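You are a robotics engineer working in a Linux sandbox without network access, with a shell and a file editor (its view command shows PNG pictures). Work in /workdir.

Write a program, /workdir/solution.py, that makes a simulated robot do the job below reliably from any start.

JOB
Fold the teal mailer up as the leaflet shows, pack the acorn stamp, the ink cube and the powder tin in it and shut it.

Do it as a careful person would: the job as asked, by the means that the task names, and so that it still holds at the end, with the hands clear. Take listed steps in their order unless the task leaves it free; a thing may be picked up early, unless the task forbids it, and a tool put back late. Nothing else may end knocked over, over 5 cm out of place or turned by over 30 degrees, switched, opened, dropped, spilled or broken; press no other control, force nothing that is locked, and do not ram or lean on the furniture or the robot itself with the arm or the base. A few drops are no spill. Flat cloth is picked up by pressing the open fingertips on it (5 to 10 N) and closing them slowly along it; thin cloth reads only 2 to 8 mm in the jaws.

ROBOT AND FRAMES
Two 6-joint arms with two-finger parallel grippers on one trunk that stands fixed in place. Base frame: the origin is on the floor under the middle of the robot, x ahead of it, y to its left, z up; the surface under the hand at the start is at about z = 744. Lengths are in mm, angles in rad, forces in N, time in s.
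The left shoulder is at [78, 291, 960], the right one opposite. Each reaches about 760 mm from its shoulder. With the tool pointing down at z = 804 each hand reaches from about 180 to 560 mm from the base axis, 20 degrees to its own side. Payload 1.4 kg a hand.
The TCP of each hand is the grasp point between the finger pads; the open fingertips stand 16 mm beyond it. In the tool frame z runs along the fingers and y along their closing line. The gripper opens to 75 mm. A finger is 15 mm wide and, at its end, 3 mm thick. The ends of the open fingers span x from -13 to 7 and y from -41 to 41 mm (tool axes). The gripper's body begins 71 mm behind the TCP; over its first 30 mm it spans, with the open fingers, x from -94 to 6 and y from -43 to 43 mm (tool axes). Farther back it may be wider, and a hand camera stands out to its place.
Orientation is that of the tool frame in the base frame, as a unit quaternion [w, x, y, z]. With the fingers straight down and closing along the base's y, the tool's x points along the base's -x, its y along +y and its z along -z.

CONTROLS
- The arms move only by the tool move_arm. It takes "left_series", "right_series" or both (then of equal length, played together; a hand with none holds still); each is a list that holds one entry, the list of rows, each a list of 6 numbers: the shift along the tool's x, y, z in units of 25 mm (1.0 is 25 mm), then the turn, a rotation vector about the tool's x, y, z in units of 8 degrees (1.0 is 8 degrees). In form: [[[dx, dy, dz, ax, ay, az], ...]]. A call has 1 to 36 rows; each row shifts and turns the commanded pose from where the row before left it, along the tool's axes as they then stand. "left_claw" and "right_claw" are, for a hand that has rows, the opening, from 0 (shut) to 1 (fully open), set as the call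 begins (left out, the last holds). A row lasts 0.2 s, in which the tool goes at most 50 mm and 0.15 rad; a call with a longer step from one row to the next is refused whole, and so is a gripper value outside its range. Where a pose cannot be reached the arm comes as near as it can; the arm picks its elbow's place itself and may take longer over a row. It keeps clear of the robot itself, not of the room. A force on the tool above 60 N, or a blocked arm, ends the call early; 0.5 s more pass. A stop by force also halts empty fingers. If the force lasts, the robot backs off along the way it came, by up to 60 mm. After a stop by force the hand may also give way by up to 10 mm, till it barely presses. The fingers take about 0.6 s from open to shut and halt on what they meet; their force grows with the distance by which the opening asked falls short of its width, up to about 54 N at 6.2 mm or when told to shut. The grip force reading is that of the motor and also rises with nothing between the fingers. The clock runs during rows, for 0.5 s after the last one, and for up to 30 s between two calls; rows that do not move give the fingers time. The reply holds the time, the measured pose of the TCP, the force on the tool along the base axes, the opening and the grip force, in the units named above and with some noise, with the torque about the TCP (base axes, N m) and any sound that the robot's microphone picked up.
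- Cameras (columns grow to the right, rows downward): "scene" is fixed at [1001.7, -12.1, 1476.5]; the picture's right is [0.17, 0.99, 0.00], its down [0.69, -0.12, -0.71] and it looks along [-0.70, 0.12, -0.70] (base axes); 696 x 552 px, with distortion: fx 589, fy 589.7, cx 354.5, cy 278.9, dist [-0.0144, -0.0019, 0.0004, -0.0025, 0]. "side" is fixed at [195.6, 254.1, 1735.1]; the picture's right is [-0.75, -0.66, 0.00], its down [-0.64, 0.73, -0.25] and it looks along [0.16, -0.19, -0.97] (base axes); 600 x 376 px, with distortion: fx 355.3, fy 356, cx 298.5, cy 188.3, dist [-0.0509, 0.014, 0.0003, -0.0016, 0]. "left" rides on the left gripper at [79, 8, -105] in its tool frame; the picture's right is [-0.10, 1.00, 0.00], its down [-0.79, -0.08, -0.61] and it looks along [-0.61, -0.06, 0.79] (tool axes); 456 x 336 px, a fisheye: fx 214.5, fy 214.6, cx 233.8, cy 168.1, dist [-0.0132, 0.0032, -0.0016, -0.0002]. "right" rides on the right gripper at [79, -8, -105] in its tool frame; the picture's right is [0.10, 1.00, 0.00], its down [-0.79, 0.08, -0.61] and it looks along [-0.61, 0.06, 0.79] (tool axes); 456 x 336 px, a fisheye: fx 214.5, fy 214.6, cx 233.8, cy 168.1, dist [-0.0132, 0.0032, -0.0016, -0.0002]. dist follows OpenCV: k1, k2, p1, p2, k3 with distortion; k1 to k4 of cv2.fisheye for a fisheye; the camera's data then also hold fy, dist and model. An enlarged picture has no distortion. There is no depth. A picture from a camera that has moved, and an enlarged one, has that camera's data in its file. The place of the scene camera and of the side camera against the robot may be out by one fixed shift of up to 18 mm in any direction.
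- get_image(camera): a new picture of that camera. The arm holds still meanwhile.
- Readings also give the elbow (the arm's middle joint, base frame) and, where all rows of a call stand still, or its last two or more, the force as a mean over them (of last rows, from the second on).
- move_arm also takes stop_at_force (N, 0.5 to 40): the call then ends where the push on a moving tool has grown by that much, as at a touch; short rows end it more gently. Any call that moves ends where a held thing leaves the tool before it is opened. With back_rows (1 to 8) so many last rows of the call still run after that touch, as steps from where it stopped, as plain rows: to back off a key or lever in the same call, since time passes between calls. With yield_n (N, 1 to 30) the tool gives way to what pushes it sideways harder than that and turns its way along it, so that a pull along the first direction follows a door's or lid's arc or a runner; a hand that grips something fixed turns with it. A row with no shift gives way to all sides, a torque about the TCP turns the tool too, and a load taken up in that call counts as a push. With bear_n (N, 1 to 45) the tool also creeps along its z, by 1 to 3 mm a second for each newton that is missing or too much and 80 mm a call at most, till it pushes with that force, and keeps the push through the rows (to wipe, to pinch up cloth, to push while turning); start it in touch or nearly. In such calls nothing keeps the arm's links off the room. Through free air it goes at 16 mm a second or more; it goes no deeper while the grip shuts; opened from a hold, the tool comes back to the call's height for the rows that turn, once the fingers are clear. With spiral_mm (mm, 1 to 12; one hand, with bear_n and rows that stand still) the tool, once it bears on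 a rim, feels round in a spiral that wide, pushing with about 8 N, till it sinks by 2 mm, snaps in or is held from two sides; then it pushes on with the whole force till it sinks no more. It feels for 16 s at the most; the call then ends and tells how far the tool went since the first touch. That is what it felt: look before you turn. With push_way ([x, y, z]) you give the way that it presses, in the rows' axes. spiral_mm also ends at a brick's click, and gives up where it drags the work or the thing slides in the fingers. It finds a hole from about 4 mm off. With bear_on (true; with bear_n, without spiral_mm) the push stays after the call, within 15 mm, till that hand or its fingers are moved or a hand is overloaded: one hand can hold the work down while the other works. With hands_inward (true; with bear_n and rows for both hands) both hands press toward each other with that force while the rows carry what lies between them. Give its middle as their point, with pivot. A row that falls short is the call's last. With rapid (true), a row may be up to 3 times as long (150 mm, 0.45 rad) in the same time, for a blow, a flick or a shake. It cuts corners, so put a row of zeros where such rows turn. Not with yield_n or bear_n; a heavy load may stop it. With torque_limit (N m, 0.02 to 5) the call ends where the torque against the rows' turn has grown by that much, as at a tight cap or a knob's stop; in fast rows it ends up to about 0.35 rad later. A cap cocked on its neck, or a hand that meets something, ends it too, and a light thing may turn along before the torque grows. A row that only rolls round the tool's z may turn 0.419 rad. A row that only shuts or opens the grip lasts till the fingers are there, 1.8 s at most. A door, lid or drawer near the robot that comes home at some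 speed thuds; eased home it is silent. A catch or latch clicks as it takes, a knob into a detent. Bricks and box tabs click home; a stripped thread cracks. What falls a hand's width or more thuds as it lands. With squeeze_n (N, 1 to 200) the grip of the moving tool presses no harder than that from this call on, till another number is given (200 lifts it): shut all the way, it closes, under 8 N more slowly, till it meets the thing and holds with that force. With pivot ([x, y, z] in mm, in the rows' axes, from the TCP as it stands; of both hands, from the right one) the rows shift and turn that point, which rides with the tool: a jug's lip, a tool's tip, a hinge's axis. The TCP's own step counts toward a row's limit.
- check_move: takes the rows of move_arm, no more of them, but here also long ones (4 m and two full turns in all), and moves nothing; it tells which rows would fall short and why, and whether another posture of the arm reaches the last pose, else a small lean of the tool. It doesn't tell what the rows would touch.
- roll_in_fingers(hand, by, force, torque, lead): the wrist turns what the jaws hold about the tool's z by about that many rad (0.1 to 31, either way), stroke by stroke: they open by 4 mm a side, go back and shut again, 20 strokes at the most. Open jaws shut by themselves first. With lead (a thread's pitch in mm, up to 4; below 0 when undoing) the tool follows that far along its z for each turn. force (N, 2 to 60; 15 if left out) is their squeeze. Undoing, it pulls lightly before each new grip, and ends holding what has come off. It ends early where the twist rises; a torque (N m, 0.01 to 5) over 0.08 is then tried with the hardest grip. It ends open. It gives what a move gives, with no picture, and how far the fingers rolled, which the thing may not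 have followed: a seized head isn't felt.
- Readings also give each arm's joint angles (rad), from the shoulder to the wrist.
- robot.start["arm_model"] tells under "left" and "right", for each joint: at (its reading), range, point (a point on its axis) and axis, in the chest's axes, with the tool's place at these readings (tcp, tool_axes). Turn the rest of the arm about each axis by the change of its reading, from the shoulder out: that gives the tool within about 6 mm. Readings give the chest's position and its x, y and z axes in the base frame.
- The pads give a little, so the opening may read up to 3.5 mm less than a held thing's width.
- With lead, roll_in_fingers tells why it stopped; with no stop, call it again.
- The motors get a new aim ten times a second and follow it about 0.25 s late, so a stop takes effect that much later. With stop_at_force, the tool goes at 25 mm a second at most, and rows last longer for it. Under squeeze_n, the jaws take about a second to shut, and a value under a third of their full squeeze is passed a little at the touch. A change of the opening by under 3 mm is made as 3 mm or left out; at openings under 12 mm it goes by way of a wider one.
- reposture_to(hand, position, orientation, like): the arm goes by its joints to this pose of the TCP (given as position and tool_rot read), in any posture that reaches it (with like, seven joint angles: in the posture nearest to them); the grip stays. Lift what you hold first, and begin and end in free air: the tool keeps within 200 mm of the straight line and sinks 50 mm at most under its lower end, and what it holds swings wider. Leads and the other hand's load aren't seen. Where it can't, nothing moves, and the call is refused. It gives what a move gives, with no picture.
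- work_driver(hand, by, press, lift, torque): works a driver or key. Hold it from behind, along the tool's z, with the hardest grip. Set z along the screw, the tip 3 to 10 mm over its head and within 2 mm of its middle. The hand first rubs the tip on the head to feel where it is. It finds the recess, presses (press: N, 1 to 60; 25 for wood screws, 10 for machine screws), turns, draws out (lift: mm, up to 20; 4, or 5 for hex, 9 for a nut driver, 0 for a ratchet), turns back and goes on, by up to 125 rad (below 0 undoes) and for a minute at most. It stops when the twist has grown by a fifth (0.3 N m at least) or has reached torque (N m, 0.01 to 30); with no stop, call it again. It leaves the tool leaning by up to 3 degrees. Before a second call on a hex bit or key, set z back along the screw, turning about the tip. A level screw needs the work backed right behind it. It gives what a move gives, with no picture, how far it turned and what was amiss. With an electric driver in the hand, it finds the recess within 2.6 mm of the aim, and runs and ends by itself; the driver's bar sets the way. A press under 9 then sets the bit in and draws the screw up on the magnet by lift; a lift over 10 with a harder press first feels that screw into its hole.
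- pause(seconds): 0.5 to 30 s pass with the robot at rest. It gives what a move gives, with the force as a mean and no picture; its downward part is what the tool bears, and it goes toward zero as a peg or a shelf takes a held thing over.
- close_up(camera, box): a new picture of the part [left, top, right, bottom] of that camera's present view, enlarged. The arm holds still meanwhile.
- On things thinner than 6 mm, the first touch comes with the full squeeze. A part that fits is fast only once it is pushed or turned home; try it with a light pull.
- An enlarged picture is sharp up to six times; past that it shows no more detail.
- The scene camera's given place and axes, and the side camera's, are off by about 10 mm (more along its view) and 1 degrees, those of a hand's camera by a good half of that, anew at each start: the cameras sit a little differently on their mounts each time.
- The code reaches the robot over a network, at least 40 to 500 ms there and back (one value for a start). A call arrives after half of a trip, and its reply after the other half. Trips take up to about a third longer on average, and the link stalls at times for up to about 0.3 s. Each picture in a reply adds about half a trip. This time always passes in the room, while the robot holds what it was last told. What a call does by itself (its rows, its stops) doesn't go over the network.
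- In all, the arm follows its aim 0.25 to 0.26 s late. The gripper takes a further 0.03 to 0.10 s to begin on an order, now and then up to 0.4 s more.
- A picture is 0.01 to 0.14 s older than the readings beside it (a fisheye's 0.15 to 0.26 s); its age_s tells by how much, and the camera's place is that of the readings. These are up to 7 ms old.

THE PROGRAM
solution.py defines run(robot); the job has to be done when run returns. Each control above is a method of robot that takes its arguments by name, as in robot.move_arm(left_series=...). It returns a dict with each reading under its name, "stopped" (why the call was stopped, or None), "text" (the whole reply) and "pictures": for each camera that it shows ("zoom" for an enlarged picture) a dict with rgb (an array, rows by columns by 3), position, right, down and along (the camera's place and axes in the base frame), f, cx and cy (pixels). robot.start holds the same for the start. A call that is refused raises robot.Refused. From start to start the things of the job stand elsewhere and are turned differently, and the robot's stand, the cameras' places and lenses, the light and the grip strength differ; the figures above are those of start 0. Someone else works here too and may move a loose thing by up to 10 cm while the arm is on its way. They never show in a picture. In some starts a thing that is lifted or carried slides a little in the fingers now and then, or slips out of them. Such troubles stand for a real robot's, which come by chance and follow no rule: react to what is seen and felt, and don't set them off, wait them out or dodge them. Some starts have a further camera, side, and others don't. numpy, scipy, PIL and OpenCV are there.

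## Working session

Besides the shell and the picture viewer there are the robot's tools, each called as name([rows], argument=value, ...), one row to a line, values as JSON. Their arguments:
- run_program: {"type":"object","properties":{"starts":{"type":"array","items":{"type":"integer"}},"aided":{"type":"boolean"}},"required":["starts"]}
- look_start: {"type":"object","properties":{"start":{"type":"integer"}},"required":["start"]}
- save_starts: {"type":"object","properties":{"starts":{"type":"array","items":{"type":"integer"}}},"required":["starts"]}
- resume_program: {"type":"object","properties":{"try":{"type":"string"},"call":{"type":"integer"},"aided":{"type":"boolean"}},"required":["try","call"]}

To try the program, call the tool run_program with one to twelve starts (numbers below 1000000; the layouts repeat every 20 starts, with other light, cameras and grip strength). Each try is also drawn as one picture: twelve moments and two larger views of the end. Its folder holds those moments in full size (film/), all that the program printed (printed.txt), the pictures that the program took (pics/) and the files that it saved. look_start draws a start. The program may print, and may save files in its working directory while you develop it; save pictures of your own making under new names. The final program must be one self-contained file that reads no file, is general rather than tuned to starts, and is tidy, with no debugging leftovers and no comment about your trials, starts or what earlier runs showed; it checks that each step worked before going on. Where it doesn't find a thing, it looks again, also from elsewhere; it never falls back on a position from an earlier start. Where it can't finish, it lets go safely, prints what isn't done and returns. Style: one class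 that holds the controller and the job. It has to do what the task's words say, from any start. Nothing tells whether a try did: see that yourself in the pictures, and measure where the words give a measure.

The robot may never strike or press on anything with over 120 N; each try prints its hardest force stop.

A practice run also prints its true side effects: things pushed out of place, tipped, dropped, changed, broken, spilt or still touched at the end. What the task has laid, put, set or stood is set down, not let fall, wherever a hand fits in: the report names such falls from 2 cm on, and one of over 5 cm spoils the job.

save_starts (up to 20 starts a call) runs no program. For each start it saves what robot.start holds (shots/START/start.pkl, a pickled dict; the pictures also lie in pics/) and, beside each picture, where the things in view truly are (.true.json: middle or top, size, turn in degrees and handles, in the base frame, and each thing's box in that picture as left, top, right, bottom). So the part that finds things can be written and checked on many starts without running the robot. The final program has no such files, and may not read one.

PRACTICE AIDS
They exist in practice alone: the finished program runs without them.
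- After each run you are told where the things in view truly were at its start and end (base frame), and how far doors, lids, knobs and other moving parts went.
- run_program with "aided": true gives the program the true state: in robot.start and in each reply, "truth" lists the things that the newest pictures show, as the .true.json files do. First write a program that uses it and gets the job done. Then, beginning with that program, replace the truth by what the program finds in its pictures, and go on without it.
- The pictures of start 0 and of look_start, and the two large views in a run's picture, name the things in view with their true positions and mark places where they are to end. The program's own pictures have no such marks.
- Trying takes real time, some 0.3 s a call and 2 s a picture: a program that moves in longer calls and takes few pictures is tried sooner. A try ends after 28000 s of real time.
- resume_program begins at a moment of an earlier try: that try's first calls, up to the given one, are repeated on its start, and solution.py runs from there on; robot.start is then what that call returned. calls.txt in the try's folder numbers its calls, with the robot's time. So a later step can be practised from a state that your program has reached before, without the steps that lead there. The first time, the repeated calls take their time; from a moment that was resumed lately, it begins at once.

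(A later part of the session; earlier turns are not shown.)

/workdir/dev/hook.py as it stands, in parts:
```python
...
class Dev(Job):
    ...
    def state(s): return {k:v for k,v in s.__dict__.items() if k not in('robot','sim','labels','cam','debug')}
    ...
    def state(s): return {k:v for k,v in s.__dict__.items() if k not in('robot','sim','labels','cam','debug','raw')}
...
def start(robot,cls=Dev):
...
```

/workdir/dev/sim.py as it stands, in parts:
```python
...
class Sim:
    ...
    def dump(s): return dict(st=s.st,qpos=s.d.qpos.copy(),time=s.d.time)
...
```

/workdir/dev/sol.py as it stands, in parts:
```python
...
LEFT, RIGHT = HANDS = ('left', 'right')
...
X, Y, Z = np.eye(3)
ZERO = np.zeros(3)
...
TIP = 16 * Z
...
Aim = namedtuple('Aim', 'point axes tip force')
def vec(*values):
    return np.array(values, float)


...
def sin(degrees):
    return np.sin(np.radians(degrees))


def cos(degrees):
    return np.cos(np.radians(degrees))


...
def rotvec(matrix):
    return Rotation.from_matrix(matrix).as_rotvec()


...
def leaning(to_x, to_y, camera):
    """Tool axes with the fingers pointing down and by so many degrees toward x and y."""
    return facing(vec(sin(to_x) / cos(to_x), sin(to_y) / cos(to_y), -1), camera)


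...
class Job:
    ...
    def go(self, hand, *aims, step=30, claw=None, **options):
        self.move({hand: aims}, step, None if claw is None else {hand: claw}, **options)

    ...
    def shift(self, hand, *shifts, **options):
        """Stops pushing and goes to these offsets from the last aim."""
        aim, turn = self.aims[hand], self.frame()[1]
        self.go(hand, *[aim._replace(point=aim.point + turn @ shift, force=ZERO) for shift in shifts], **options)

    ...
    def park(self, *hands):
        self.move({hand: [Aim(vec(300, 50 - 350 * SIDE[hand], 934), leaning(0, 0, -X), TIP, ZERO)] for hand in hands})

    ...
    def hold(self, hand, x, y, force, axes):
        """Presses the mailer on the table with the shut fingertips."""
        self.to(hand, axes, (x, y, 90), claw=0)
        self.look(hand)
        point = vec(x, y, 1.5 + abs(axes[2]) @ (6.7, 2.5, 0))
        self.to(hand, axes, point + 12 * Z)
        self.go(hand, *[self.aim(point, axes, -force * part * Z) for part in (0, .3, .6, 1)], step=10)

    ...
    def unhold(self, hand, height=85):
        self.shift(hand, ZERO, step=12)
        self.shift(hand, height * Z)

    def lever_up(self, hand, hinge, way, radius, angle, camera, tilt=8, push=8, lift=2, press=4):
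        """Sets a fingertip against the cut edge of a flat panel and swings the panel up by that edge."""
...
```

run_program(starts=[46,42,41], aided=true)

```text
start 46: the program ran to its end; ended at 221 s after 106 calls; force stops 0; side effects: so mailer right side is still touched; picture: runs/062_start46/film.png
truly, at the start (base frame, mm): teal mailer middle [382.0, 157.0, 745.0], turned -80.0 degrees; acorn stamp middle [527.0, -157.0, 762.0], turned 38.0 degrees; teal mailer inside top [386.0, 157.0, 746.0], turned -80.0 degrees; ink cube middle [573.0, -222.0, 761.0], turned 24.0 degrees; powder tin middle [609.0, -293.0, 760.0], turned 42.0 degrees; teal mailer front wall middle [301.0, 143.0, 745.0], turned to 0.0 degrees (shut 90.0, open 0.0); teal mailer right front ear middle [321.0, 29.0, 745.0], turned to -0.0 degrees (shut 90.0, open 0.0); teal mailer right outer wall middle [403.0, 33.0, 745.0], turned to -0.0 degrees (shut 90.0, open 0.0); teal mailer left front ear middle [282.0, 258.0, 745.0], turned to -0.0 degrees (shut 90.0, open 0.0); teal mailer right wall top middle [408.0, 1.0, 745.0], turned to 0.0 degrees (shut 90.0, open 0.0); teal mailer right inner wall middle [414.0, -30.0, 745.0], turned to 0.0 degrees (shut 90.0, open 0.0); teal mailer left outer wall middle [362.0, 280.0, 745.0], turned to -0.0 degrees (shut 90.0, open 0.0); teal mailer back wall middle [464.0, 170.0, 745.0], turned to -0.0 degrees (shut 90.0, open 0.0); teal mailer right back ear middle [482.0, 56.0, 745.0], turned to 0.0 degrees (shut 90.0, open 0.0); teal mailer left wall top middle [356.0, 312.0, 745.0], turned to 0.0 degrees (shut 90.0, open 0.0); teal mailer left inner wall middle [351.0, 343.0, 745.0], turned to 0.0 degrees (shut 90.0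, open 0.0)
truly, at the end (base frame, mm): teal mailer middle [409.0, 132.0, 745.0], turned -91.0 degrees; acorn stamp middle [527.0, -157.0, 762.0], turned 38.0 degrees; teal mailer inside top [413.0, 132.0, 746.0], turned -91.0 degrees; ink cube middle [573.0, -222.0, 761.0], turned 24.0 degrees; powder tin middle [609.0, -293.0, 760.0], turned 42.0 degrees; teal mailer right wall top middle [405.0, -25.0, 745.0], turned to 0.7 degrees (shut 90.0, open 0.0); teal mailer right outer wall middle [406.0, 7.0, 745.0], turned to -0.1 degrees (shut 90.0, open 0.0); teal mailer right inner wall middle [405.0, -57.0, 745.0], turned to -0.0 degrees (shut 90.0, open 0.0); teal mailer right front ear middle [341.0, 18.0, 770.0], turned to -1.0 degrees (shut 90.0, open 0.0); teal mailer right back ear middle [487.0, 15.0, 753.0], turned to 1.3 degrees (shut 90.0, open 0.0); teal mailer left front ear middle [346.0, 250.0, 770.0], turned to 0.0 degrees (shut 90.0, open 0.0); teal mailer left outer wall middle [412.0, 257.0, 745.0], turned to 0.3 degrees (shut 90.0, open 0.0); teal mailer left wall top middle [412.0, 290.0, 745.0], turned to 0.0 degrees (shut 90.0, open 0.0); teal mailer left back ear middle [492.0, 247.0, 752.0], turned to -1.2 degrees (shut 90.0, open 0.0); teal mailer front wall middle [343.0, 134.0, 771.0], turned to 66.2 degrees (shut 90.0, open 0.0); teal mailer left inner wall middle [413.0, 322.0, 745.0], turned to -0.0 degrees (shut 90.0, open 0.0)
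truly, parts that move: teal mailer front wall turns from 90 (shut) to 0 (open) degrees: 0 at the start, 0 to 117.2 on the way, 66.2 at the end; teal mailer right front ear turns from 90 (shut) to 0 (open) degrees: -0 at the start, -1 to -0 on the way, -1 at the end; teal mailer right outer wall turns from 90 (shut) to 0 (open) degrees: -0 at the start, -0.1 to 1 on the way, -0.1 at the end; teal mailer left front ear turns from 90 (shut) to 0 (open) degrees: -0 at the start, -0 to -0 on the way, 0 at the end; teal mailer right wall top turns from 90 (shut) to 0 (open) degrees: 0 at the start, 0 to 0.7 on the way, 0.7 at the end; teal mailer right inner wall turns from 90 (shut) to 0 (open) degrees: 0 at the start, 0 to 0 on the way, -0 at the end; teal mailer left outer wall turns from 90 (shut) to 0 (open) degrees: -0 at the start, -0.1 to 0.7 on the way, 0.3 at the end; teal mailer back wall turns from 90 (shut) to 0 (open) degrees: -0 at the start, -0 to 66.7 on the way, 14.3 at the end
 896#105 L -101 41 84 e -1 -23 2 F 0 -3 0 g0 | 
FAILED 4 raise the back wall the lid's wing isn't between the fingers

start 42: the program ran to its end; ended at 554 s after 305 calls; force stops 0; side effects: none; picture: runs/062_start42/film.png
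truly, at the start (base frame, mm): teal mailer middle [409.0, 196.0, 751.0], turned -127.0 degrees; acorn stamp middle [424.0, -181.0, 768.0], turned -108.0 degrees; teal mailer inside top [412.0, 193.0, 752.0], turned -127.0 degrees; ink cube middle [357.0, -155.0, 767.0], turned -122.0 degrees; powder tin middle [294.0, -119.0, 766.0], turned -104.0 degrees; stamp set parts board middle [358.0, -152.0, 753.0], turned -114.0 degrees; teal mailer right inner wall middle [294.0, 45.0, 751.0], turned to 0.0 degrees (shut 90.0, open 0.0); teal mailer right front ear middle [273.0, 153.0, 751.0], turned to -0.0 degrees (shut 90.0, open 0.0); teal mailer right wall top middle [313.0, 71.0, 751.0], turned to 0.0 degrees (shut 90.0, open 0.0); teal mailer right outer wall middle [333.0, 96.0, 751.0], turned to -0.0 degrees (shut 90.0, open 0.0); teal mailer right back ear middle [403.0, 54.0, 751.0], turned to 0.0 degrees (shut 90.0, open 0.0); teal mailer right lid wing middle [475.0, 11.0, 751.0], turned to 0.0 degrees (shut 90.0, open 0.0); teal mailer front wall middle [343.0, 246.0, 751.0], turned to 0.0 degrees (shut 90.0, open 0.0); teal mailer back wall middle [475.0, 145.0, 751.0], turned to -0.0 degrees (shut 90.0, open 0.0); teal mailer lid middle [539.0, 95.0, 751.0], turned to -0.0 degrees (shut 90.0, open 0.0); teal mailer left front ear middle [414.0, 337.0, 751.0], turned to -0.0 degrees (shut 90.0, open 0.0)
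truly, at the end (base frame, mm): teal mailer middle [380.0, 110.0, 751.0], turned -85.0 degrees; acorn stamp middle [424.0, -181.0, 768.0], turned -108.0 degrees; teal mailer inside top [384.0, 111.0, 752.0], turned -85.0 degrees; ink cube middle [357.0, -155.0, 767.0], turned -122.0 degrees; powder tin middle [294.0, -119.0, 766.0], turned -104.0 degrees; stamp set parts board middle [358.0, -152.0, 753.0], turned -114.0 degrees; teal mailer left lid wing middle [453.0, 223.0, 853.0], turned to 0.7 degrees (shut 90.0, open 0.0); teal mailer left wall top middle [371.0, 202.0, 809.0], turned to 85.0 degrees (shut 90.0, open 0.0); teal mailer left outer wall middle [371.0, 206.0, 780.0], turned to 89.5 degrees (shut 90.0, open 0.0); teal mailer left front ear middle [341.0, 200.0, 778.0], turned to 89.5 degrees (shut 90.0, open 0.0); teal mailer left inner wall middle [372.0, 199.0, 781.0], turned to 94.2 degrees (shut 90.0, open 0.0); teal mailer left back ear middle [402.0, 205.0, 779.0], turned to 89.5 degrees (shut 90.0, open 0.0); teal mailer lid middle [463.0, 118.0, 853.0], turned to -32.9 degrees (shut 90.0, open 0.0); teal mailer front wall middle [326.0, 105.0, 780.0], turned to 90.7 degrees (shut 90.0, open 0.0); teal mailer tuck flap middle [505.0, 122.0, 918.0], turned to -0.0 degrees (shut 90.0, open 0.0); teal mailer back wall middle [434.0, 115.0, 780.0], turned to 89.6 degrees (shut 90.0, open 0.0)
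truly, parts that move: teal mailer right inner wall turns from 90 (shut) to 0 (open) degrees: 0 at the start, -0.8 to 110.7 on the way, 89.9 at the end; teal mailer right front ear turns from 90 (shut) to 0 (open) degrees: -0 at the start, -77.9 to 170.7 on the way, 89.5 at the end; teal mailer right wall top turns from 90 (shut) to 0 (open) degrees: 0 at the start, 0 to 151.1 on the way, 90.5 at the end; teal mailer right outer wall turns from 90 (shut) to 0 (open) degrees: -0 at the start, -0.1 to 90.4 on the way, 89.6 at the end; teal mailer right back ear turns from 90 (shut) to 0 (open) degrees: 0 at the start, -78.8 to 165.4 on the way, 89.5 at the end; teal mailer right lid wing turns from 90 (shut) to 0 (open) degrees: 0 at the start, -1.1 to 0.1 on the way, -1 at the end; teal mailer front wall turns from 90 (shut) to 0 (open) degrees: 0 at the start, 0 to 163.1 on the way, 90.7 at the end; teal mailer back wall turns from 90 (shut) to 0 (open) degrees: -0 at the start, -0 to 92.6 on the way, 89.6 at the end
   find 51 powder tin 0.92 290 -117 44 44 aNone 294 -119
FAILED 14 find the things the ink cube isn't in view

start 41: the program ran to its end; ended at 91 s after 59 calls; force stops 0; side effects: so mailer back is still touched; picture: runs/062_start41/film.png
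truly, at the start (base frame, mm): teal mailer middle [273.0, 65.0, 748.0], turned -84.0 degrees; acorn stamp middle [418.0, -196.0, 765.0], turned 77.0 degrees; teal mailer inside top [277.0, 65.0, 750.0], turned -84.0 degrees; ink cube middle [488.0, -216.0, 764.0], turned 63.0 degrees; powder tin middle [555.0, -246.0, 763.0], turned 81.0 degrees; teal mailer front wall middle [191.0, 57.0, 748.0], turned to 0.0 degrees (shut 90.0, open 0.0); teal mailer back wall middle [356.0, 73.0, 748.0], turned to -0.0 degrees (shut 90.0, open 0.0); teal mailer right outer wall middle [285.0, -60.0, 748.0], turned to -0.0 degrees (shut 90.0, open 0.0); teal mailer right front ear middle [203.0, -59.0, 748.0], turned to -0.0 degrees (shut 90.0, open 0.0); teal mailer right back ear middle [366.0, -43.0, 748.0], turned to 0.0 degrees (shut 90.0, open 0.0); teal mailer left outer wall middle [261.0, 189.0, 748.0], turned to -0.0 degrees (shut 90.0, open 0.0); teal mailer right wall top middle [288.0, -92.0, 748.0], turned to 0.0 degrees (shut 90.0, open 0.0); teal mailer left front ear middle [181.0, 172.0, 748.0], turned to -0.0 degrees (shut 90.0, open 0.0); teal mailer left back ear middle [343.0, 188.0, 748.0], turned to 0.0 degrees (shut 90.0, open 0.0); teal mailer left wall top middle [258.0, 221.0, 748.0], turned to 0.0 degrees (shut 90.0, open 0.0); teal mailer lid middle [437.0, 81.0, 748.0], turned to -0.0 degrees (shut 90.0, open 0.0)
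truly, at the end (base frame, mm): teal mailer middle [320.0, 104.0, 749.0], turned -86.0 degrees; acorn stamp middle [418.0, -196.0, 765.0], turned 77.0 degrees; teal mailer inside top [324.0, 104.0, 750.0], turned -86.0 degrees; ink cube middle [488.0, -216.0, 764.0], turned 63.0 degrees; powder tin middle [555.0, -246.0, 763.0], turned 81.0 degrees; teal mailer back wall middle [403.0, 110.0, 748.0], turned to -0.0 degrees (shut 90.0, open 0.0); teal mailer front wall middle [237.0, 98.0, 749.0], turned to 0.0 degrees (shut 90.0, open 0.0); teal mailer right back ear middle [410.0, -5.0, 749.0], turned to 0.1 degrees (shut 90.0, open 0.0); teal mailer lid middle [484.0, 117.0, 748.0], turned to 0.1 degrees (shut 90.0, open 0.0); teal mailer right lid wing middle [492.0, 11.0, 749.0], turned to 0.1 degrees (shut 90.0, open 0.0); teal mailer left front ear middle [229.0, 214.0, 749.0], turned to 0.0 degrees (shut 90.0, open 0.0); teal mailer right outer wall middle [329.0, -21.0, 749.0], turned to 0.0 degrees (shut 90.0, open 0.0); teal mailer tuck flap middle [561.0, 123.0, 749.0], turned to 0.0 degrees (shut 90.0, open 0.0); teal mailer right wall top middle [332.0, -53.0, 749.0], turned to 0.1 degrees (shut 90.0, open 0.0); teal mailer right front ear middle [247.0, -18.0, 749.0], turned to 0.0 degrees (shut 90.0, open 0.0); teal mailer left outer wall middle [310.0, 229.0, 749.0], turned to 0.0 degrees (shut 90.0, open 0.0)
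truly, parts that move: teal mailer front wall turns from 90 (shut) to 0 (open) degrees: 0 at the start, 0 to 0 on the way, 0 at the end; teal mailer back wall turns from 90 (shut) to 0 (open) degrees: -0 at the start, -0 to -0 on the way, -0 at the end; teal mailer right outer wall turns from 90 (shut) to 0 (open) degrees: -0 at the start, -0 to -0 on the way, 0 at the end; teal mailer right front ear turns from 90 (shut) to 0 (open) degrees: -0 at the start, -0 to -0 on the way, 0 at the end; teal mailer right back ear turns from 90 (shut) to 0 (open) degrees: 0 at the start, 0 to 0.1 on the way, 0.1 at the end; teal mailer left outer wall turns from 90 (shut) to 0 (open) degrees: -0 at the start, -0 to -0 on the way, 0 at the end; teal mailer right wall top turns from 90 (shut) to 0 (open) degrees: 0 at the start, 0 to 0.1 on the way, 0.1 at the end; teal mailer left front ear turns from 90 (shut) to 0 (open) degrees: -0 at the start, -0 to -0 on the way, 0 at the end
 786#58 L -27 -127 43 e 3 -5 36 F -1 -1 1 g53 | 
FAILED 2 raise the front wall an arm fell short
```

```bash
cd /workdir/dev; W=150 ./o 062_start46 0
```

```text
== 0 find the mailer, from call 0
 646#1 R 470 -81 191 F 1 0 -1 g75 | X=382 Y=157 Z=745 yaw=-80
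 651 look1 L 0.96  d 16 -28 5 -1 tip -20 -2 -6
 643 look2 L 0.98  d 0 6 -10 -7 tip 4 -14 1
 643 look3 L 0.97  d -4 -3 1 1 tip 3 5 2
 643 look4 L 0.96  d 0 0 1 0 tip 1 -1 -1
 643 look5 L 0.97  d -2 0 0 0 tip 0 2 0
 643 look6 L 0.97  d 0 1 0 0 tip 0 0 0
 643 look7 R 0.98  d 0 5 0 1 tip 30 -8 -14
 643 look8 R 0.95  d -1 1 1 0 tip 0 3 0
 643 look9 R 0.96  d 0 0 0 0 tip -1 -1 -1
 643 look10 R 0.97  d 0 0 0 0 tip 2 1 -1
 643 look11 R 0.97  d 0 0 0 0 tip 0 -1 0
   X=382 Y=157 Z=745 yaw=-80
== 1 lay the mailer out, from call 28
   place 378 152 -82 -> 380 130 -84 room [24.]
 725#45 L -101 5 2 F 0 0 6 g0 R 150 -8 1 e 3 -2 -1 F -1 2 11 g0 | X=385 Y=132 yaw=-82
 756 look12 L 0.98  d 4 -4 0 0 tip -4 -3 0
   X=385 Y=132 Z=745 yaw=-82
== 2 raise the front wall, from call 50
 823 look13 R 0.95  d 1 -1 0 0 tip -2 -3 0
 785 look14 L 0.91  d -4 3 1 0 tip 4 5 0
 787#59 L -30 -106 0 F 2 -4 0 g53 | X=389 yaw=-84
 792#60 L -30 -98 46 F 0 -4 -1 g53 | fw=5 bw=14 X=391 Z=759 tilt=14
 792#61 L -26 -5 149 F -2 -5 2 g53 | bw=63 X=419 Y=136 Z=794 tilt=64
 796#62 L -26 -12 165 F 1 1 -2 g53 | fw=1 bw=22 X=393 Y=133 Z=766 tilt=22
 835 look15 L 0.97  d 6 -3 1 -2 tip -2 -6 1
 836#65 L -30 -129 39 F 2 3 -1 g53 | bw=18 Z=763 tilt=19
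 837#66 L -29 -2 134 F -1 -5 1 g53 | fw=3 bw=67 X=422 Y=137 Z=795 tilt=67
 843#67 L -29 3 131 F 0 0 3 g3 | fw=11
 846#68 L -29 -35 100 F 0 0 4 g3 | fw=45 bw=38 X=401 Y=134 Z=779 tilt=38
 847#70 R 31 101 34 F 3 -8 1 g0 | X=403
 849#72 L -30 -55 34 F 3 2 5 g3 | fw=90 bw=14 X=389 Z=745 tilt=0
   place 387 125 -85 -> 380 130 -84 room [57.6]
 725#73 L -32 -58 34 F 1 2 5 g3 | fw=88 Y=137
 854 look16 R 0.95  d 5 3 0 0 tip 2 -4 0 l=-5(0)
 855 look17 R 0.92  d 0 -1 0 0 tip -2 0 0
 856#80 L -30 -66 31 F 1 -4 14 g3 | fw=64
 857#81 L -31 -66 29 F -1 -2 0 g37 | fw=57
   fw=57 bw=14 X=390 Y=136 Z=745 yaw=-83
== 3 crease the front wall, from call 83
 871 look18 L 0.97  d 1 1 0 0 tip 0 -2 0 l=-3(0)
 873#87 L -23 -35 42 F -1 -6 0 g38 | fw=95 X=403 yaw=-88
 874#88 L -24 -20 40 F -1 -4 3 g38 | fw=104 X=410 yaw=-91
 812#89 L -24 -15 35 F 0 -2 7 g37 | fw=115
 812#91 L -27 -18 26 F 1 -2 7 g38 | fw=117
 812#93 L -35 -30 14 F 0 -4 1 g38 | fw=87 Y=134
 812#95 L -43 -33 3 F 0 -2 2 g38 | fw=84
 812#96 L -44 -34 1 F 0 -2 9 g38 | fw=82
 876#98 L -25 -64 53 F 1 3 0 g37 | fw=67 X=414
   fw=67 bw=14 X=413 Y=134 Z=745 yaw=-92
== 4 raise the back wall, from call 100
 885 look19 L 0.25 BAD d 0 0 0 0 tip 0 0 0 f=91(67) l=-3(0) lfe=-31(0) rfe=-31(-1)
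 888#103 L -107 224 14 F 0 -1 1 g60 | l=-2
 889#104 L -102 74 125 F 0 3 0 g60 | X=409 Y=132
FAILED 4 raise the back wall the lid's wing isn't between the fingers
```

```bash
cd /workdir/dev; W=260 ./o 062_start41 1
```

```text
== 1 lay the mailer out, from call 28
   place 286 73 -83 -> 340 120 -84 room [20.]
 725#45 L -150 142 3 F 3 1 9 g0 R 87 51 3 e 2 -6 1 F -2 3 12 g0 | X=319 Y=104 yaw=-86
 756 look12 L 0.98  d -7 -7 0 1 tip -6 10 0
   X=320 Y=104 Z=749 yaw=-86
== 2 raise the front wall, from call 50
 823 look13 R 0.95  d -4 0 -2 0 tip 0 7 -3
 785 look14 L 0.91  d 2 2 0 0 tip 3 -2 0
  STOP 58 an arm fell short left hand out of reach, approached as far as the arm can: row 1 (row 1: the arm would meet the robot's body; short by 19.0 mm and 0.0 rad)
FAILED 2 raise the front wall an arm fell short
```

```bash
cd /workdir/dev; cat top.py | head -40; ls ../shots/4 ../shots/4/pics
```

```text
from lib import *
import json,glob
ims=[];S=.4
for s in range(20):
    st=pickle.load(open(f'/workdir/shots/{s}/start.pkl','rb'))
    al={}
    for f in glob.glob(f'/workdir/shots/{s}/pics/*.true.json'):
        for x in json.load(open(f))['things']: al[x['name']]=x
    z=al['teal mailer']['centre'][2]
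    Y,X=np.meshgrid(np.arange(600,-500,-1/S),np.arange(950,0,-1/S))
    P=np.stack([X,Y,0*X+z],-1).reshape(-1,3);o=None
    for n in('side','scene'):
        c=st['pictures'][n];uv=project(c,P).reshape(*X.shape,2).astype('f4')
        w=cv2.remap(c['rgb'][:,:,::-1],uv[...,0],uv[...,1],cv2.INTER_LINEAR)
        if o is None:o=w
        else: o=np.where((w.sum(2)>o.sum(2)*1.6)[...,None],w,o)
    px=lambda x,y:(int((600-y)*S),int((950-x)*S))
    for y in(300,-300): cv2.circle(o,px(60,y),int(480*S),(0,0,255),1)
    cv2.putText(o,str(s),(5,25),0,.9,(0,255,255),2);ims.append(o)
cv2.imwrite('/workdir/v/a.png',np.vstack([np.hstack(ims[i*5:i*5+5]) for i in range(4)]))
../shots/4:
pics
start.pkl

../shots/4/pics:
000_left.json
000_left.png
000_left.true.json
000_right.json
000_right.png
000_right.true.json
000_scene.json
000_scene.png
000_scene.true.json
000_side.json
000_side.png
000_side.true.json
```

View /workdir/runs/062_start41/film.png

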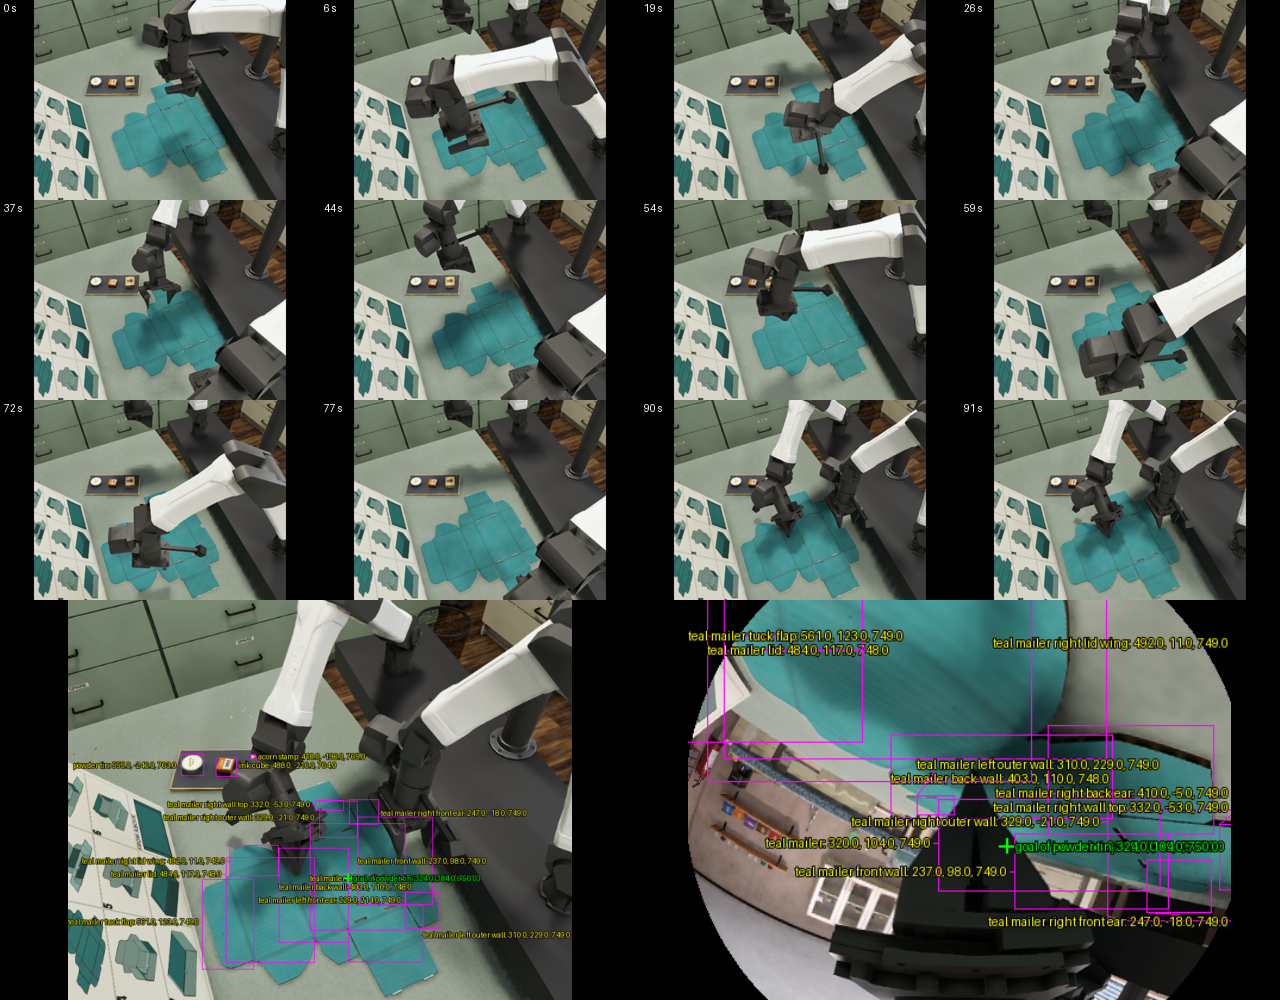

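```bash
cd /workdir/dev; cat > exp.py <<'E'
from hook import *
def run(robot):
    j=start(robot);j.quiet=True
    j.park(RIGHT)
    out=[]
    for claw in (.7,):
      j.go(LEFT,Aim(vec(340,130,880),leaning(0,0,Y),TIP,ZERO),claw=claw)
      for y in (100,200):
        for cam in (60,90,115,150):
          for lean in (-25,-12,0,10):
            res=[]
            for z in (740,780,820):
                R=leaning(lean,0,vec(cos(cam),sin(cam),0));p0,R0=j.command[LEFT];p=vec(300,y,z)-R@TIP
                rows=[np.r_[(p-p0)@R0/25,np.degrees(rotvec(R0.T@R))/8].tolist()]+[np.r_[-6*X@R/25,0,0,0].tolist()]*35
                t=robot.check_move(left_series=[rows])['text'];out.append((y,cam,lean,z,t))
                m=re.search(r'rows? (\d+)',t);res.append(m and 300-6*(int(m.group(1))-2))
            print(y,cam,lean,res)
    print(out[0][-1][:700]);pickle.dump((out,j.state()),open('chk.pkl','wb'));print('\n\n\n')
E
```

```text
(no output)
```

run_program(starts=[41], aided=true)

```text
start 41: the program ran to its end; ended at 22 s after 98 calls; force stops 0; side effects: none; picture: runs/063_start41/film.png
truly, at the start (base frame, mm): teal mailer middle [273.0, 65.0, 748.0], turned -84.0 degrees; acorn stamp middle [418.0, -196.0, 765.0], turned 77.0 degrees; teal mailer inside top [277.0, 65.0, 750.0], turned -84.0 degrees; ink cube middle [488.0, -216.0, 764.0], turned 63.0 degrees; powder tin middle [555.0, -246.0, 763.0], turned 81.0 degrees; teal mailer front wall middle [191.0, 57.0, 748.0], turned to 0.0 degrees (shut 90.0, open 0.0); teal mailer back wall middle [356.0, 73.0, 748.0], turned to -0.0 degrees (shut 90.0, open 0.0); teal mailer right outer wall middle [285.0, -60.0, 748.0], turned to -0.0 degrees (shut 90.0, open 0.0); teal mailer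 right front ear middle [203.0, -59.0, 748.0], turned to -0.0 degrees (shut 90.0, open 0.0); teal mailer right back ear middle [366.0, -43.0, 748.0], turned to 0.0 degrees (shut 90.0, open 0.0); teal mailer left outer wall middle [261.0, 189.0, 748.0], turned to -0.0 degrees (shut 90.0, open 0.0); teal mailer right wall top middle [288.0, -92.0, 748.0], turned to 0.0 degrees (shut 90.0, open 0.0); teal mailer left front ear middle [181.0, 172.0, 748.0], turned to -0.0 degrees (shut 90.0, open 0.0); teal mailer left back ear middle [343.0, 188.0, 748.0], turned to 0.0 degrees (shut 90.0, open 0.0); teal mailer left wall top middle [258.0, 221.0, 748.0], turned to 0.0 degrees (shut 90.0, open 0.0); teal mailer lid middle [437.0, 81.0, 748.0], turned to -0.0 degrees (shut 90.0, open 0.0)
truly, at the end (base frame, mm): teal mailer middle [273.0, 65.0, 748.0], turned -84.0 degrees; acorn stamp middle [418.0, -196.0, 765.0], turned 77.0 degrees; teal mailer inside top [277.0, 65.0, 750.0], turned -84.0 degrees; ink cube middle [488.0, -216.0, 764.0], turned 63.0 degrees; powder tin middle [555.0, -246.0, 763.0], turned 81.0 degrees; teal mailer back wall middle [356.0, 73.0, 748.0], turned to -0.0 degrees (shut 90.0, open 0.0); teal mailer left back ear middle [343.0, 188.0, 748.0], turned to 0.0 degrees (shut 90.0, open 0.0); teal mailer left outer wall middle [261.0, 189.0, 748.0], turned to -0.0 degrees (shut 90.0, open 0.0); teal mailer left lid wing middle [427.0, 186.0, 748.0], turned to 0.0 degrees (shut 90.0, open 0.0); teal mailer lid middle [437.0, 81.0, 748.0], turned to -0.0 degrees (shut 90.0, open 0.0); teal mailer left wall top middle [258.0, 221.0, 748.0], turned to 0.0 degrees (shut 90.0, open 0.0); teal mailer left inner wall middle [255.0, 253.0, 748.0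], turned to 0.0 degrees (shut 90.0, open 0.0); teal mailer front wall middle [191.0, 57.0, 748.0], turned to 0.0 degrees (shut 90.0, open 0.0); teal mailer left front ear middle [181.0, 172.0, 748.0], turned to -0.0 degrees (shut 90.0, open 0.0); teal mailer right back ear middle [366.0, -43.0, 748.0], turned to 0.0 degrees (shut 90.0, open 0.0); teal mailer tuck flap middle [514.0, 88.0, 748.0], turned to -0.0 degrees (shut 90.0, open 0.0)
truly, parts that move: teal mailer front wall turns from 90 (shut) to 0 (open) degrees: 0 at the start, 0 to 0 on the way, 0 at the end; teal mailer back wall turns from 90 (shut) to 0 (open) degrees: -0 at the start, -0 to -0 on the way, -0 at the end; teal mailer right outer wall turns from 90 (shut) to 0 (open) degrees: -0 at the start, -0 to -0 on the way, -0 at the end; teal mailer right front ear turns from 90 (shut) to 0 (open) degrees: -0 at the start, -0 to -0 on the way, -0 at the end; teal mailer right back ear turns from 90 (shut) to 0 (open) degrees: 0 at the start, 0 to 0 on the way, 0 at the end; teal mailer left outer wall turns from 90 (shut) to 0 (open) degrees: -0 at the start, -0 to -0 on the way, -0 at the end; teal mailer right wall top turns from 90 (shut) to 0 (open) degrees: 0 at the start, 0 to 0 on the way, 0 at the end; teal mailer left front ear turns from 90 (shut) to 0 (open) degrees: -0 at the start, -0 to -0 on the way, -0 at the end
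```

```bash
cd /workdir; cat runs/063*/out.txt
```

```text
100 60 -25 [216, 198, 192]
100 60 -12 [234, 228, 204]
100 60 0 [252, 252, 216]
100 60 10 [270, 270, 234]
100 90 -25 [180, 192, 192]
100 90 -12 [204, 198, 192]
100 90 0 [216, 216, 204]
100 90 10 [228, 228, 210]
100 115 -25 [180, 192, 192]
100 115 -12 [198, 198, 192]
100 115 0 [210, 210, 198]
100 115 10 [228, 228, 210]
100 150 -25 [168, 180, 186]
100 150 -12 [180, 186, 186]
100 150 0 [198, 198, 186]
100 150 10 [270, 210, 198]
200 60 -25 [216, 198, 192]
200 60 -12 [240, 228, 204]
200 60 0 [252, 252, 216]
200 60 10 [270, 270, 234]
200 90 -25 [180, 192, 192]
200 90 -12 [204, 198, 192]
200 90 0 [216, 216, 204]
200 90 10 [228, 228, 210]
200 115 -25 [180, 192, 192]
200 115 -12 [198, 198, 192]
200 115 0 [216, 210, 198]
200 115 10 [228, 228, 210]
200 150 -25 [168, 180, 186]
200 150 -12 [180, 186, 186]
200 150 0 [198, 198, 198]
200 150 10 [270, 210, 216]
left hand would fall short: row 16, 17, 18, 19, 20, 21, 22, 23, 24, 25, 26, 27, 28, 29, 30, 31, 32, 33, 34, 35, 36 (row 16: the arm would meet the robot's body; short by 4.0 mm and 0.0 rad; no clear posture reaches the last pose from here)
```

```bash
cd /workdir/dev; python - <<'E'
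import cv2,numpy as np
ims=[cv2.imread(f'/workdir/shots/{s}/pics/000_scene.png') for s in (4,10)]
im=np.hstack(ims);cv2.imwrite('/workdir/v/a.png',(255*(im/255)**.6).astype('u1'))
E
```

```text
(no output)
```

View /workdir/v/a.png

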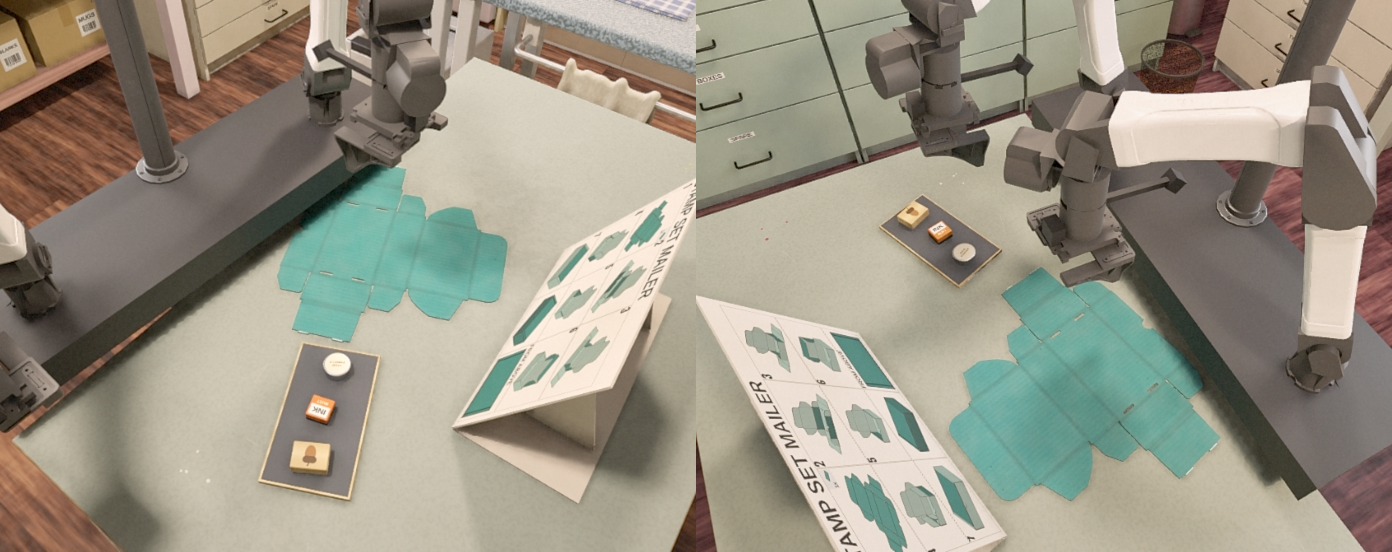

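```bash
cd /workdir/dev; cat > exp.py <<'E'
from hook import *
def run(robot):
    j=start(robot)
    j.park(LEFT)
    j.hold(RIGHT, 80, 100, 30, leaning(-45, -8, X + .6 * Y))
    for tilt in (-8,-16,-24,-8,-16,-24):
        for x in (22,45):
            print('TRY',tilt,x);print('RES',j.lever_up(LEFT, vec(x,54,0), Y, 165.5, 8, -X, tilt, 7))
            j.shift(LEFT,vec(0,-5,30))
    j.unhold(RIGHT);print('\n\n')
E
ls ../runs/062_start42/ck* ../runs/062_start46/ck*
```

```text
../runs/062_start42/ck_107_184.8.pkl
../runs/062_start42/ck_127_224.8.pkl
../runs/062_start42/ck_152_276.4.pkl
../runs/062_start42/ck_179_328.9.pkl
../runs/062_start42/ck_188_345.6.pkl
../runs/062_start42/ck_205_378.9.pkl
../runs/062_start42/ck_213_398.1.pkl
../runs/062_start42/ck_229_422.8.pkl
../runs/062_start42/ck_252_468.5.pkl
../runs/062_start42/ck_260_487.6.pkl
../runs/062_start42/ck_281_519.0.pkl
../runs/062_start42/ck_28_39.8.pkl
../runs/062_start42/ck_57_91.8.pkl
../runs/062_start42/ck_90_162.0.pkl
../runs/062_start46/ck_100_203.4.pkl
../runs/062_start46/ck_28_49.9.pkl
../runs/062_start46/ck_50_93.9.pkl
../runs/062_start46/ck_83_174.6.pkl
```

resume_program(try="062_start46", call=50, aided=true)

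```text
start 46: the program ran to its end; ended at 94 s after 0 calls; force stops 0; side effects: none; picture: runs/064_start46/film.png
truly, at the start (base frame, mm): teal mailer middle [382.0, 157.0, 745.0], turned -80.0 degrees; acorn stamp middle [527.0, -157.0, 762.0], turned 38.0 degrees; teal mailer inside top [386.0, 157.0, 746.0], turned -80.0 degrees; ink cube middle [573.0, -222.0, 761.0], turned 24.0 degrees; powder tin middle [609.0, -293.0, 760.0], turned 42.0 degrees; teal mailer front wall middle [301.0, 143.0, 745.0], turned to 0.0 degrees (shut 90.0, open 0.0); teal mailer right front ear middle [321.0, 29.0, 745.0], turned to -0.0 degrees (shut 90.0, open 0.0); teal mailer right outer wall middle [403.0, 33.0, 745.0], turned to -0.0 degrees (shut 90.0, open 0.0); teal mailer left front ear middle [282.0, 258.0, 745.0], turned to -0.0 degrees (shut 90.0, open 0.0); teal mailer right wall top middle [408.0, 1.0, 745.0], turned to 0.0 degrees (shut 90.0, open 0.0); teal mailer right inner wall middle [414.0, -30.0, 745.0], turned to 0.0 degrees (shut 90.0, open 0.0); teal mailer left outer wall middle [362.0, 280.0, 745.0], turned to -0.0 degrees (shut 90.0, open 0.0); teal mailer back wall middle [464.0, 170.0, 745.0], turned to -0.0 degrees (shut 90.0, open 0.0); teal mailer right back ear middle [482.0, 56.0, 745.0], turned to 0.0 degrees (shut 90.0, open 0.0); teal mailer left wall top middle [356.0, 312.0, 745.0], turned to 0.0 degrees (shut 90.0, open 0.0); teal mailer left inner wall middle [351.0, 343.0, 745.0], turned to 0.0 degrees (shut 90.0, open 0.0)
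truly, at the end (base frame, mm): teal mailer middle [385.0, 132.0, 745.0], turned -82.0 degrees; acorn stamp middle [527.0, -157.0, 762.0], turned 38.0 degrees; teal mailer inside top [389.0, 133.0, 747.0], turned -82.0 degrees; ink cube middle [573.0, -222.0, 761.0], turned 24.0 degrees; powder tin middle [609.0, -293.0, 760.0], turned 42.0 degrees; teal mailer left outer wall middle [369.0, 256.0, 745.0], turned to -0.0 degrees (shut 90.0, open 0.0); teal mailer left wall top middle [364.0, 288.0, 745.0], turned to 0.0 degrees (shut 90.0, open 0.0); teal mailer left inner wall middle [360.0, 319.0, 745.0], turned to -0.0 degrees (shut 90.0, open 0.0); teal mailer left front ear middle [289.0, 236.0, 745.0], turned to 0.0 degrees (shut 90.0, open 0.0); teal mailer left back ear middle [451.0, 258.0, 745.0], turned to 0.0 degrees (shut 90.0, open 0.0); teal mailer front wall middle [303.0, 121.0, 745.0], turned to 0.0 degrees (shut 90.0, open 0.0); teal mailer back wall middle [468.0, 143.0, 745.0], turned to 0.0 degrees (shut 90.0, open 0.0); teal mailer left lid wing middle [535.0, 259.0, 745.0], turned to 0.0 degrees (shut 90.0, open 0.0); teal mailer lid middle [548.0, 154.0, 745.0], turned to -0.0 degrees (shut 90.0, open 0.0); teal mailer right front ear middle [320.0, 6.0, 745.0], turned to 0.0 degrees (shut 90.0, open 0.0); teal mailer right outer wall middle [402.0, 8.0, 745.0], turned to 0.0 degrees (shut 90.0, open 0.0)
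truly, parts that move: teal mailer front wall turns from 90 (shut) to 0 (open) degrees: 0 at the start, 0 to 0 on the way, 0 at the end; teal mailer right front ear turns from 90 (shut) to 0 (open) degrees: -0 at the start, -0 to -0 on the way, 0 at the end; teal mailer right outer wall turns from 90 (shut) to 0 (open) degrees: -0 at the start, -0 to -0 on the way, 0 at the end; teal mailer left front ear turns from 90 (shut) to 0 (open) degrees: -0 at the start, -0 to -0 on the way, 0 at the end; teal mailer right wall top turns from 90 (shut) to 0 (open) degrees: 0 at the start, 0 to 0.1 on the way, 0.1 at the end; teal mailer right inner wall turns from 90 (shut) to 0 (open) degrees: 0 at the start, 0 to 0 on the way, -0 at the end; teal mailer left outer wall turns from 90 (shut) to 0 (open) degrees: -0 at the start, -0 to -0 on the way, -0 at the end; teal mailer back wall turns from 90 (shut) to 0 (open) degrees: -0 at the start, -0 to -0 on the way, 0 at the end
KeyError: 'readings'
```

```bash
cd /workdir; grep -E 'TRY|RES|^ 792|^ 787|STOP|rror' runs/064*/out.txt | cut -c1-120
```

```text
KeyError: 'readings'
```

```bash
cd /workdir; rm -f runs/0[0-4]*_start*/ck_* runs/05[0-4]*/ck_*; du -sh runs; df -h . | tail -1
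```

```text
1.8G	runs
/dev/vda        252G  3.6G   78G   5% /
```

resume_program(try="062_start46", call=50, aided=true)

```text
start 46: the program ran to its end; ended at 150 s after 29 calls; force stops 0; side effects: so mailer back is still touched; picture: runs/065_start46/film.png
truly, at the start (base frame, mm): teal mailer middle [382.0, 157.0, 745.0], turned -80.0 degrees; acorn stamp middle [527.0, -157.0, 762.0], turned 38.0 degrees; teal mailer inside top [386.0, 157.0, 746.0], turned -80.0 degrees; ink cube middle [573.0, -222.0, 761.0], turned 24.0 degrees; powder tin middle [609.0, -293.0, 760.0], turned 42.0 degrees; teal mailer front wall middle [301.0, 143.0, 745.0], turned to 0.0 degrees (shut 90.0, open 0.0); teal mailer right front ear middle [321.0, 29.0, 745.0], turned to -0.0 degrees (shut 90.0, open 0.0); teal mailer right outer wall middle [403.0, 33.0, 745.0], turned to -0.0 degrees (shut 90.0, open 0.0); teal mailer left front ear middle [282.0, 258.0, 745.0], turned to -0.0 degrees (shut 90.0, open 0.0); teal mailer right wall top middle [408.0, 1.0, 745.0], turned to 0.0 degrees (shut 90.0, open 0.0); teal mailer right inner wall middle [414.0, -30.0, 745.0], turned to 0.0 degrees (shut 90.0, open 0.0); teal mailer left outer wall middle [362.0, 280.0, 745.0], turned to -0.0 degrees (shut 90.0, open 0.0); teal mailer back wall middle [464.0, 170.0, 745.0], turned to -0.0 degrees (shut 90.0, open 0.0); teal mailer right back ear middle [482.0, 56.0, 745.0], turned to 0.0 degrees (shut 90.0, open 0.0); teal mailer left wall top middle [356.0, 312.0, 745.0], turned to 0.0 degrees (shut 90.0, open 0.0); teal mailer left inner wall middle [351.0, 343.0, 745.0], turned to 0.0 degrees (shut 90.0, open 0.0)
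truly, at the end (base frame, mm): teal mailer middle [407.0, 141.0, 745.0], turned -90.0 degrees; acorn stamp middle [527.0, -157.0, 762.0], turned 38.0 degrees; teal mailer inside top [411.0, 141.0, 747.0], turned -90.0 degrees; ink cube middle [573.0, -222.0, 761.0], turned 24.0 degrees; powder tin middle [609.0, -293.0, 760.0], turned 42.0 degrees; teal mailer right back ear middle [489.0, 24.0, 745.0], turned to 0.3 degrees (shut 90.0, open 0.0); teal mailer right front ear middle [325.0, 25.0, 745.0], turned to 0.0 degrees (shut 90.0, open 0.0); teal mailer right lid wing middle [572.0, 35.0, 745.0], turned to 0.2 degrees (shut 90.0, open 0.0); teal mailer front wall middle [324.0, 141.0, 745.0], turned to 0.0 degrees (shut 90.0, open 0.0); teal mailer back wall middle [490.0, 140.0, 745.0], turned to -0.0 degrees (shut 90.0, open 0.0); teal mailer right outer wall middle [407.0, 16.0, 745.0], turned to 0.0 degrees (shut 90.0, open 0.0); teal mailer lid middle [572.0, 140.0, 745.0], turned to 0.2 degrees (shut 90.0, open 0.0); teal mailer right wall top middle [407.0, -17.0, 745.0], turned to 0.1 degrees (shut 90.0, open 0.0); teal mailer right inner wall middle [407.0, -49.0, 745.0], turned to -0.0 degrees (shut 90.0, open 0.0); teal mailer tuck flap middle [649.0, 140.0, 745.0], turned to -0.0 degrees (shut 90.0, open 0.0); teal mailer left front ear middle [326.0, 257.0, 745.0], turned to 0.0 degrees (shut 90.0, open 0.0)
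truly, parts that move: teal mailer front wall turns from 90 (shut) to 0 (open) degrees: 0 at the start, 0 to 0 on the way, 0 at the end; teal mailer right front ear turns from 90 (shut) to 0 (open) degrees: -0 at the start, -0 to -0 on the way, 0 at the end; teal mailer right outer wall turns from 90 (shut) to 0 (open) degrees: -0 at the start, -0 to -0 on the way, 0 at the end; teal mailer left front ear turns from 90 (shut) to 0 (open) degrees: -0 at the start, -0 to -0 on the way, 0 at the end; teal mailer right wall top turns from 90 (shut) to 0 (open) degrees: 0 at the start, 0 to 0.1 on the way, 0.1 at the end; teal mailer right inner wall turns from 90 (shut) to 0 (open) degrees: 0 at the start, 0 to 0 on the way, -0 at the end; teal mailer left outer wall turns from 90 (shut) to 0 (open) degrees: -0 at the start, -0 to -0 on the way, -0 at the end; teal mailer back wall turns from 90 (shut) to 0 (open) degrees: -0 at the start, -0 to -0 on the way, -0 at the end
sol.Trouble: an arm fell short
```

```bash
cd /workdir; grep -E 'TRY|RES|^ 792|^ 787|STOP|rror' runs/065*/out.txt | cut -c1-120
```

```text
TRY -8 22
 787#59 L 15 -110 7 e -7 1 8 F 0 -9 19 g52 GIVE 3 8 | X=394 Y=135 yaw=-86
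 792#60 L 28 -79 21 e 6 31 -1 F 1 1 -1 g53 GIVE 2 7 | 
RES False
TRY -8 45
 787#66 L 39 -116 7 e -6 -4 8 F -2 -11 18 g52 GIVE 4 15 | X=400
 792#67 L 52 -80 25 e 7 30 3 F 3 4 -2 g53 GIVE 4 15 | Y=137 yaw=-88
RES False
TRY -16 22
 787#73 L 17 -115 8 e -5 -4 9 F 2 -7 12 g52 GIVE 4 14 | X=405 Y=139
 792#74 L 28 -80 19 e 6 29 -3 F 0 0 -3 g53 GIVE 3 11 | X=407 Y=141 yaw=-90
RES False
TRY -16 45
  STOP 79 an arm fell short left hand out of reach, approached as far as the arm can: row 3 (row 3: the arm would meet t
    print('TRY',tilt,x);print('RES',j.lever_up(LEFT, vec(x,54,0), Y, 165.5, 8, -X, tilt, 7))
```

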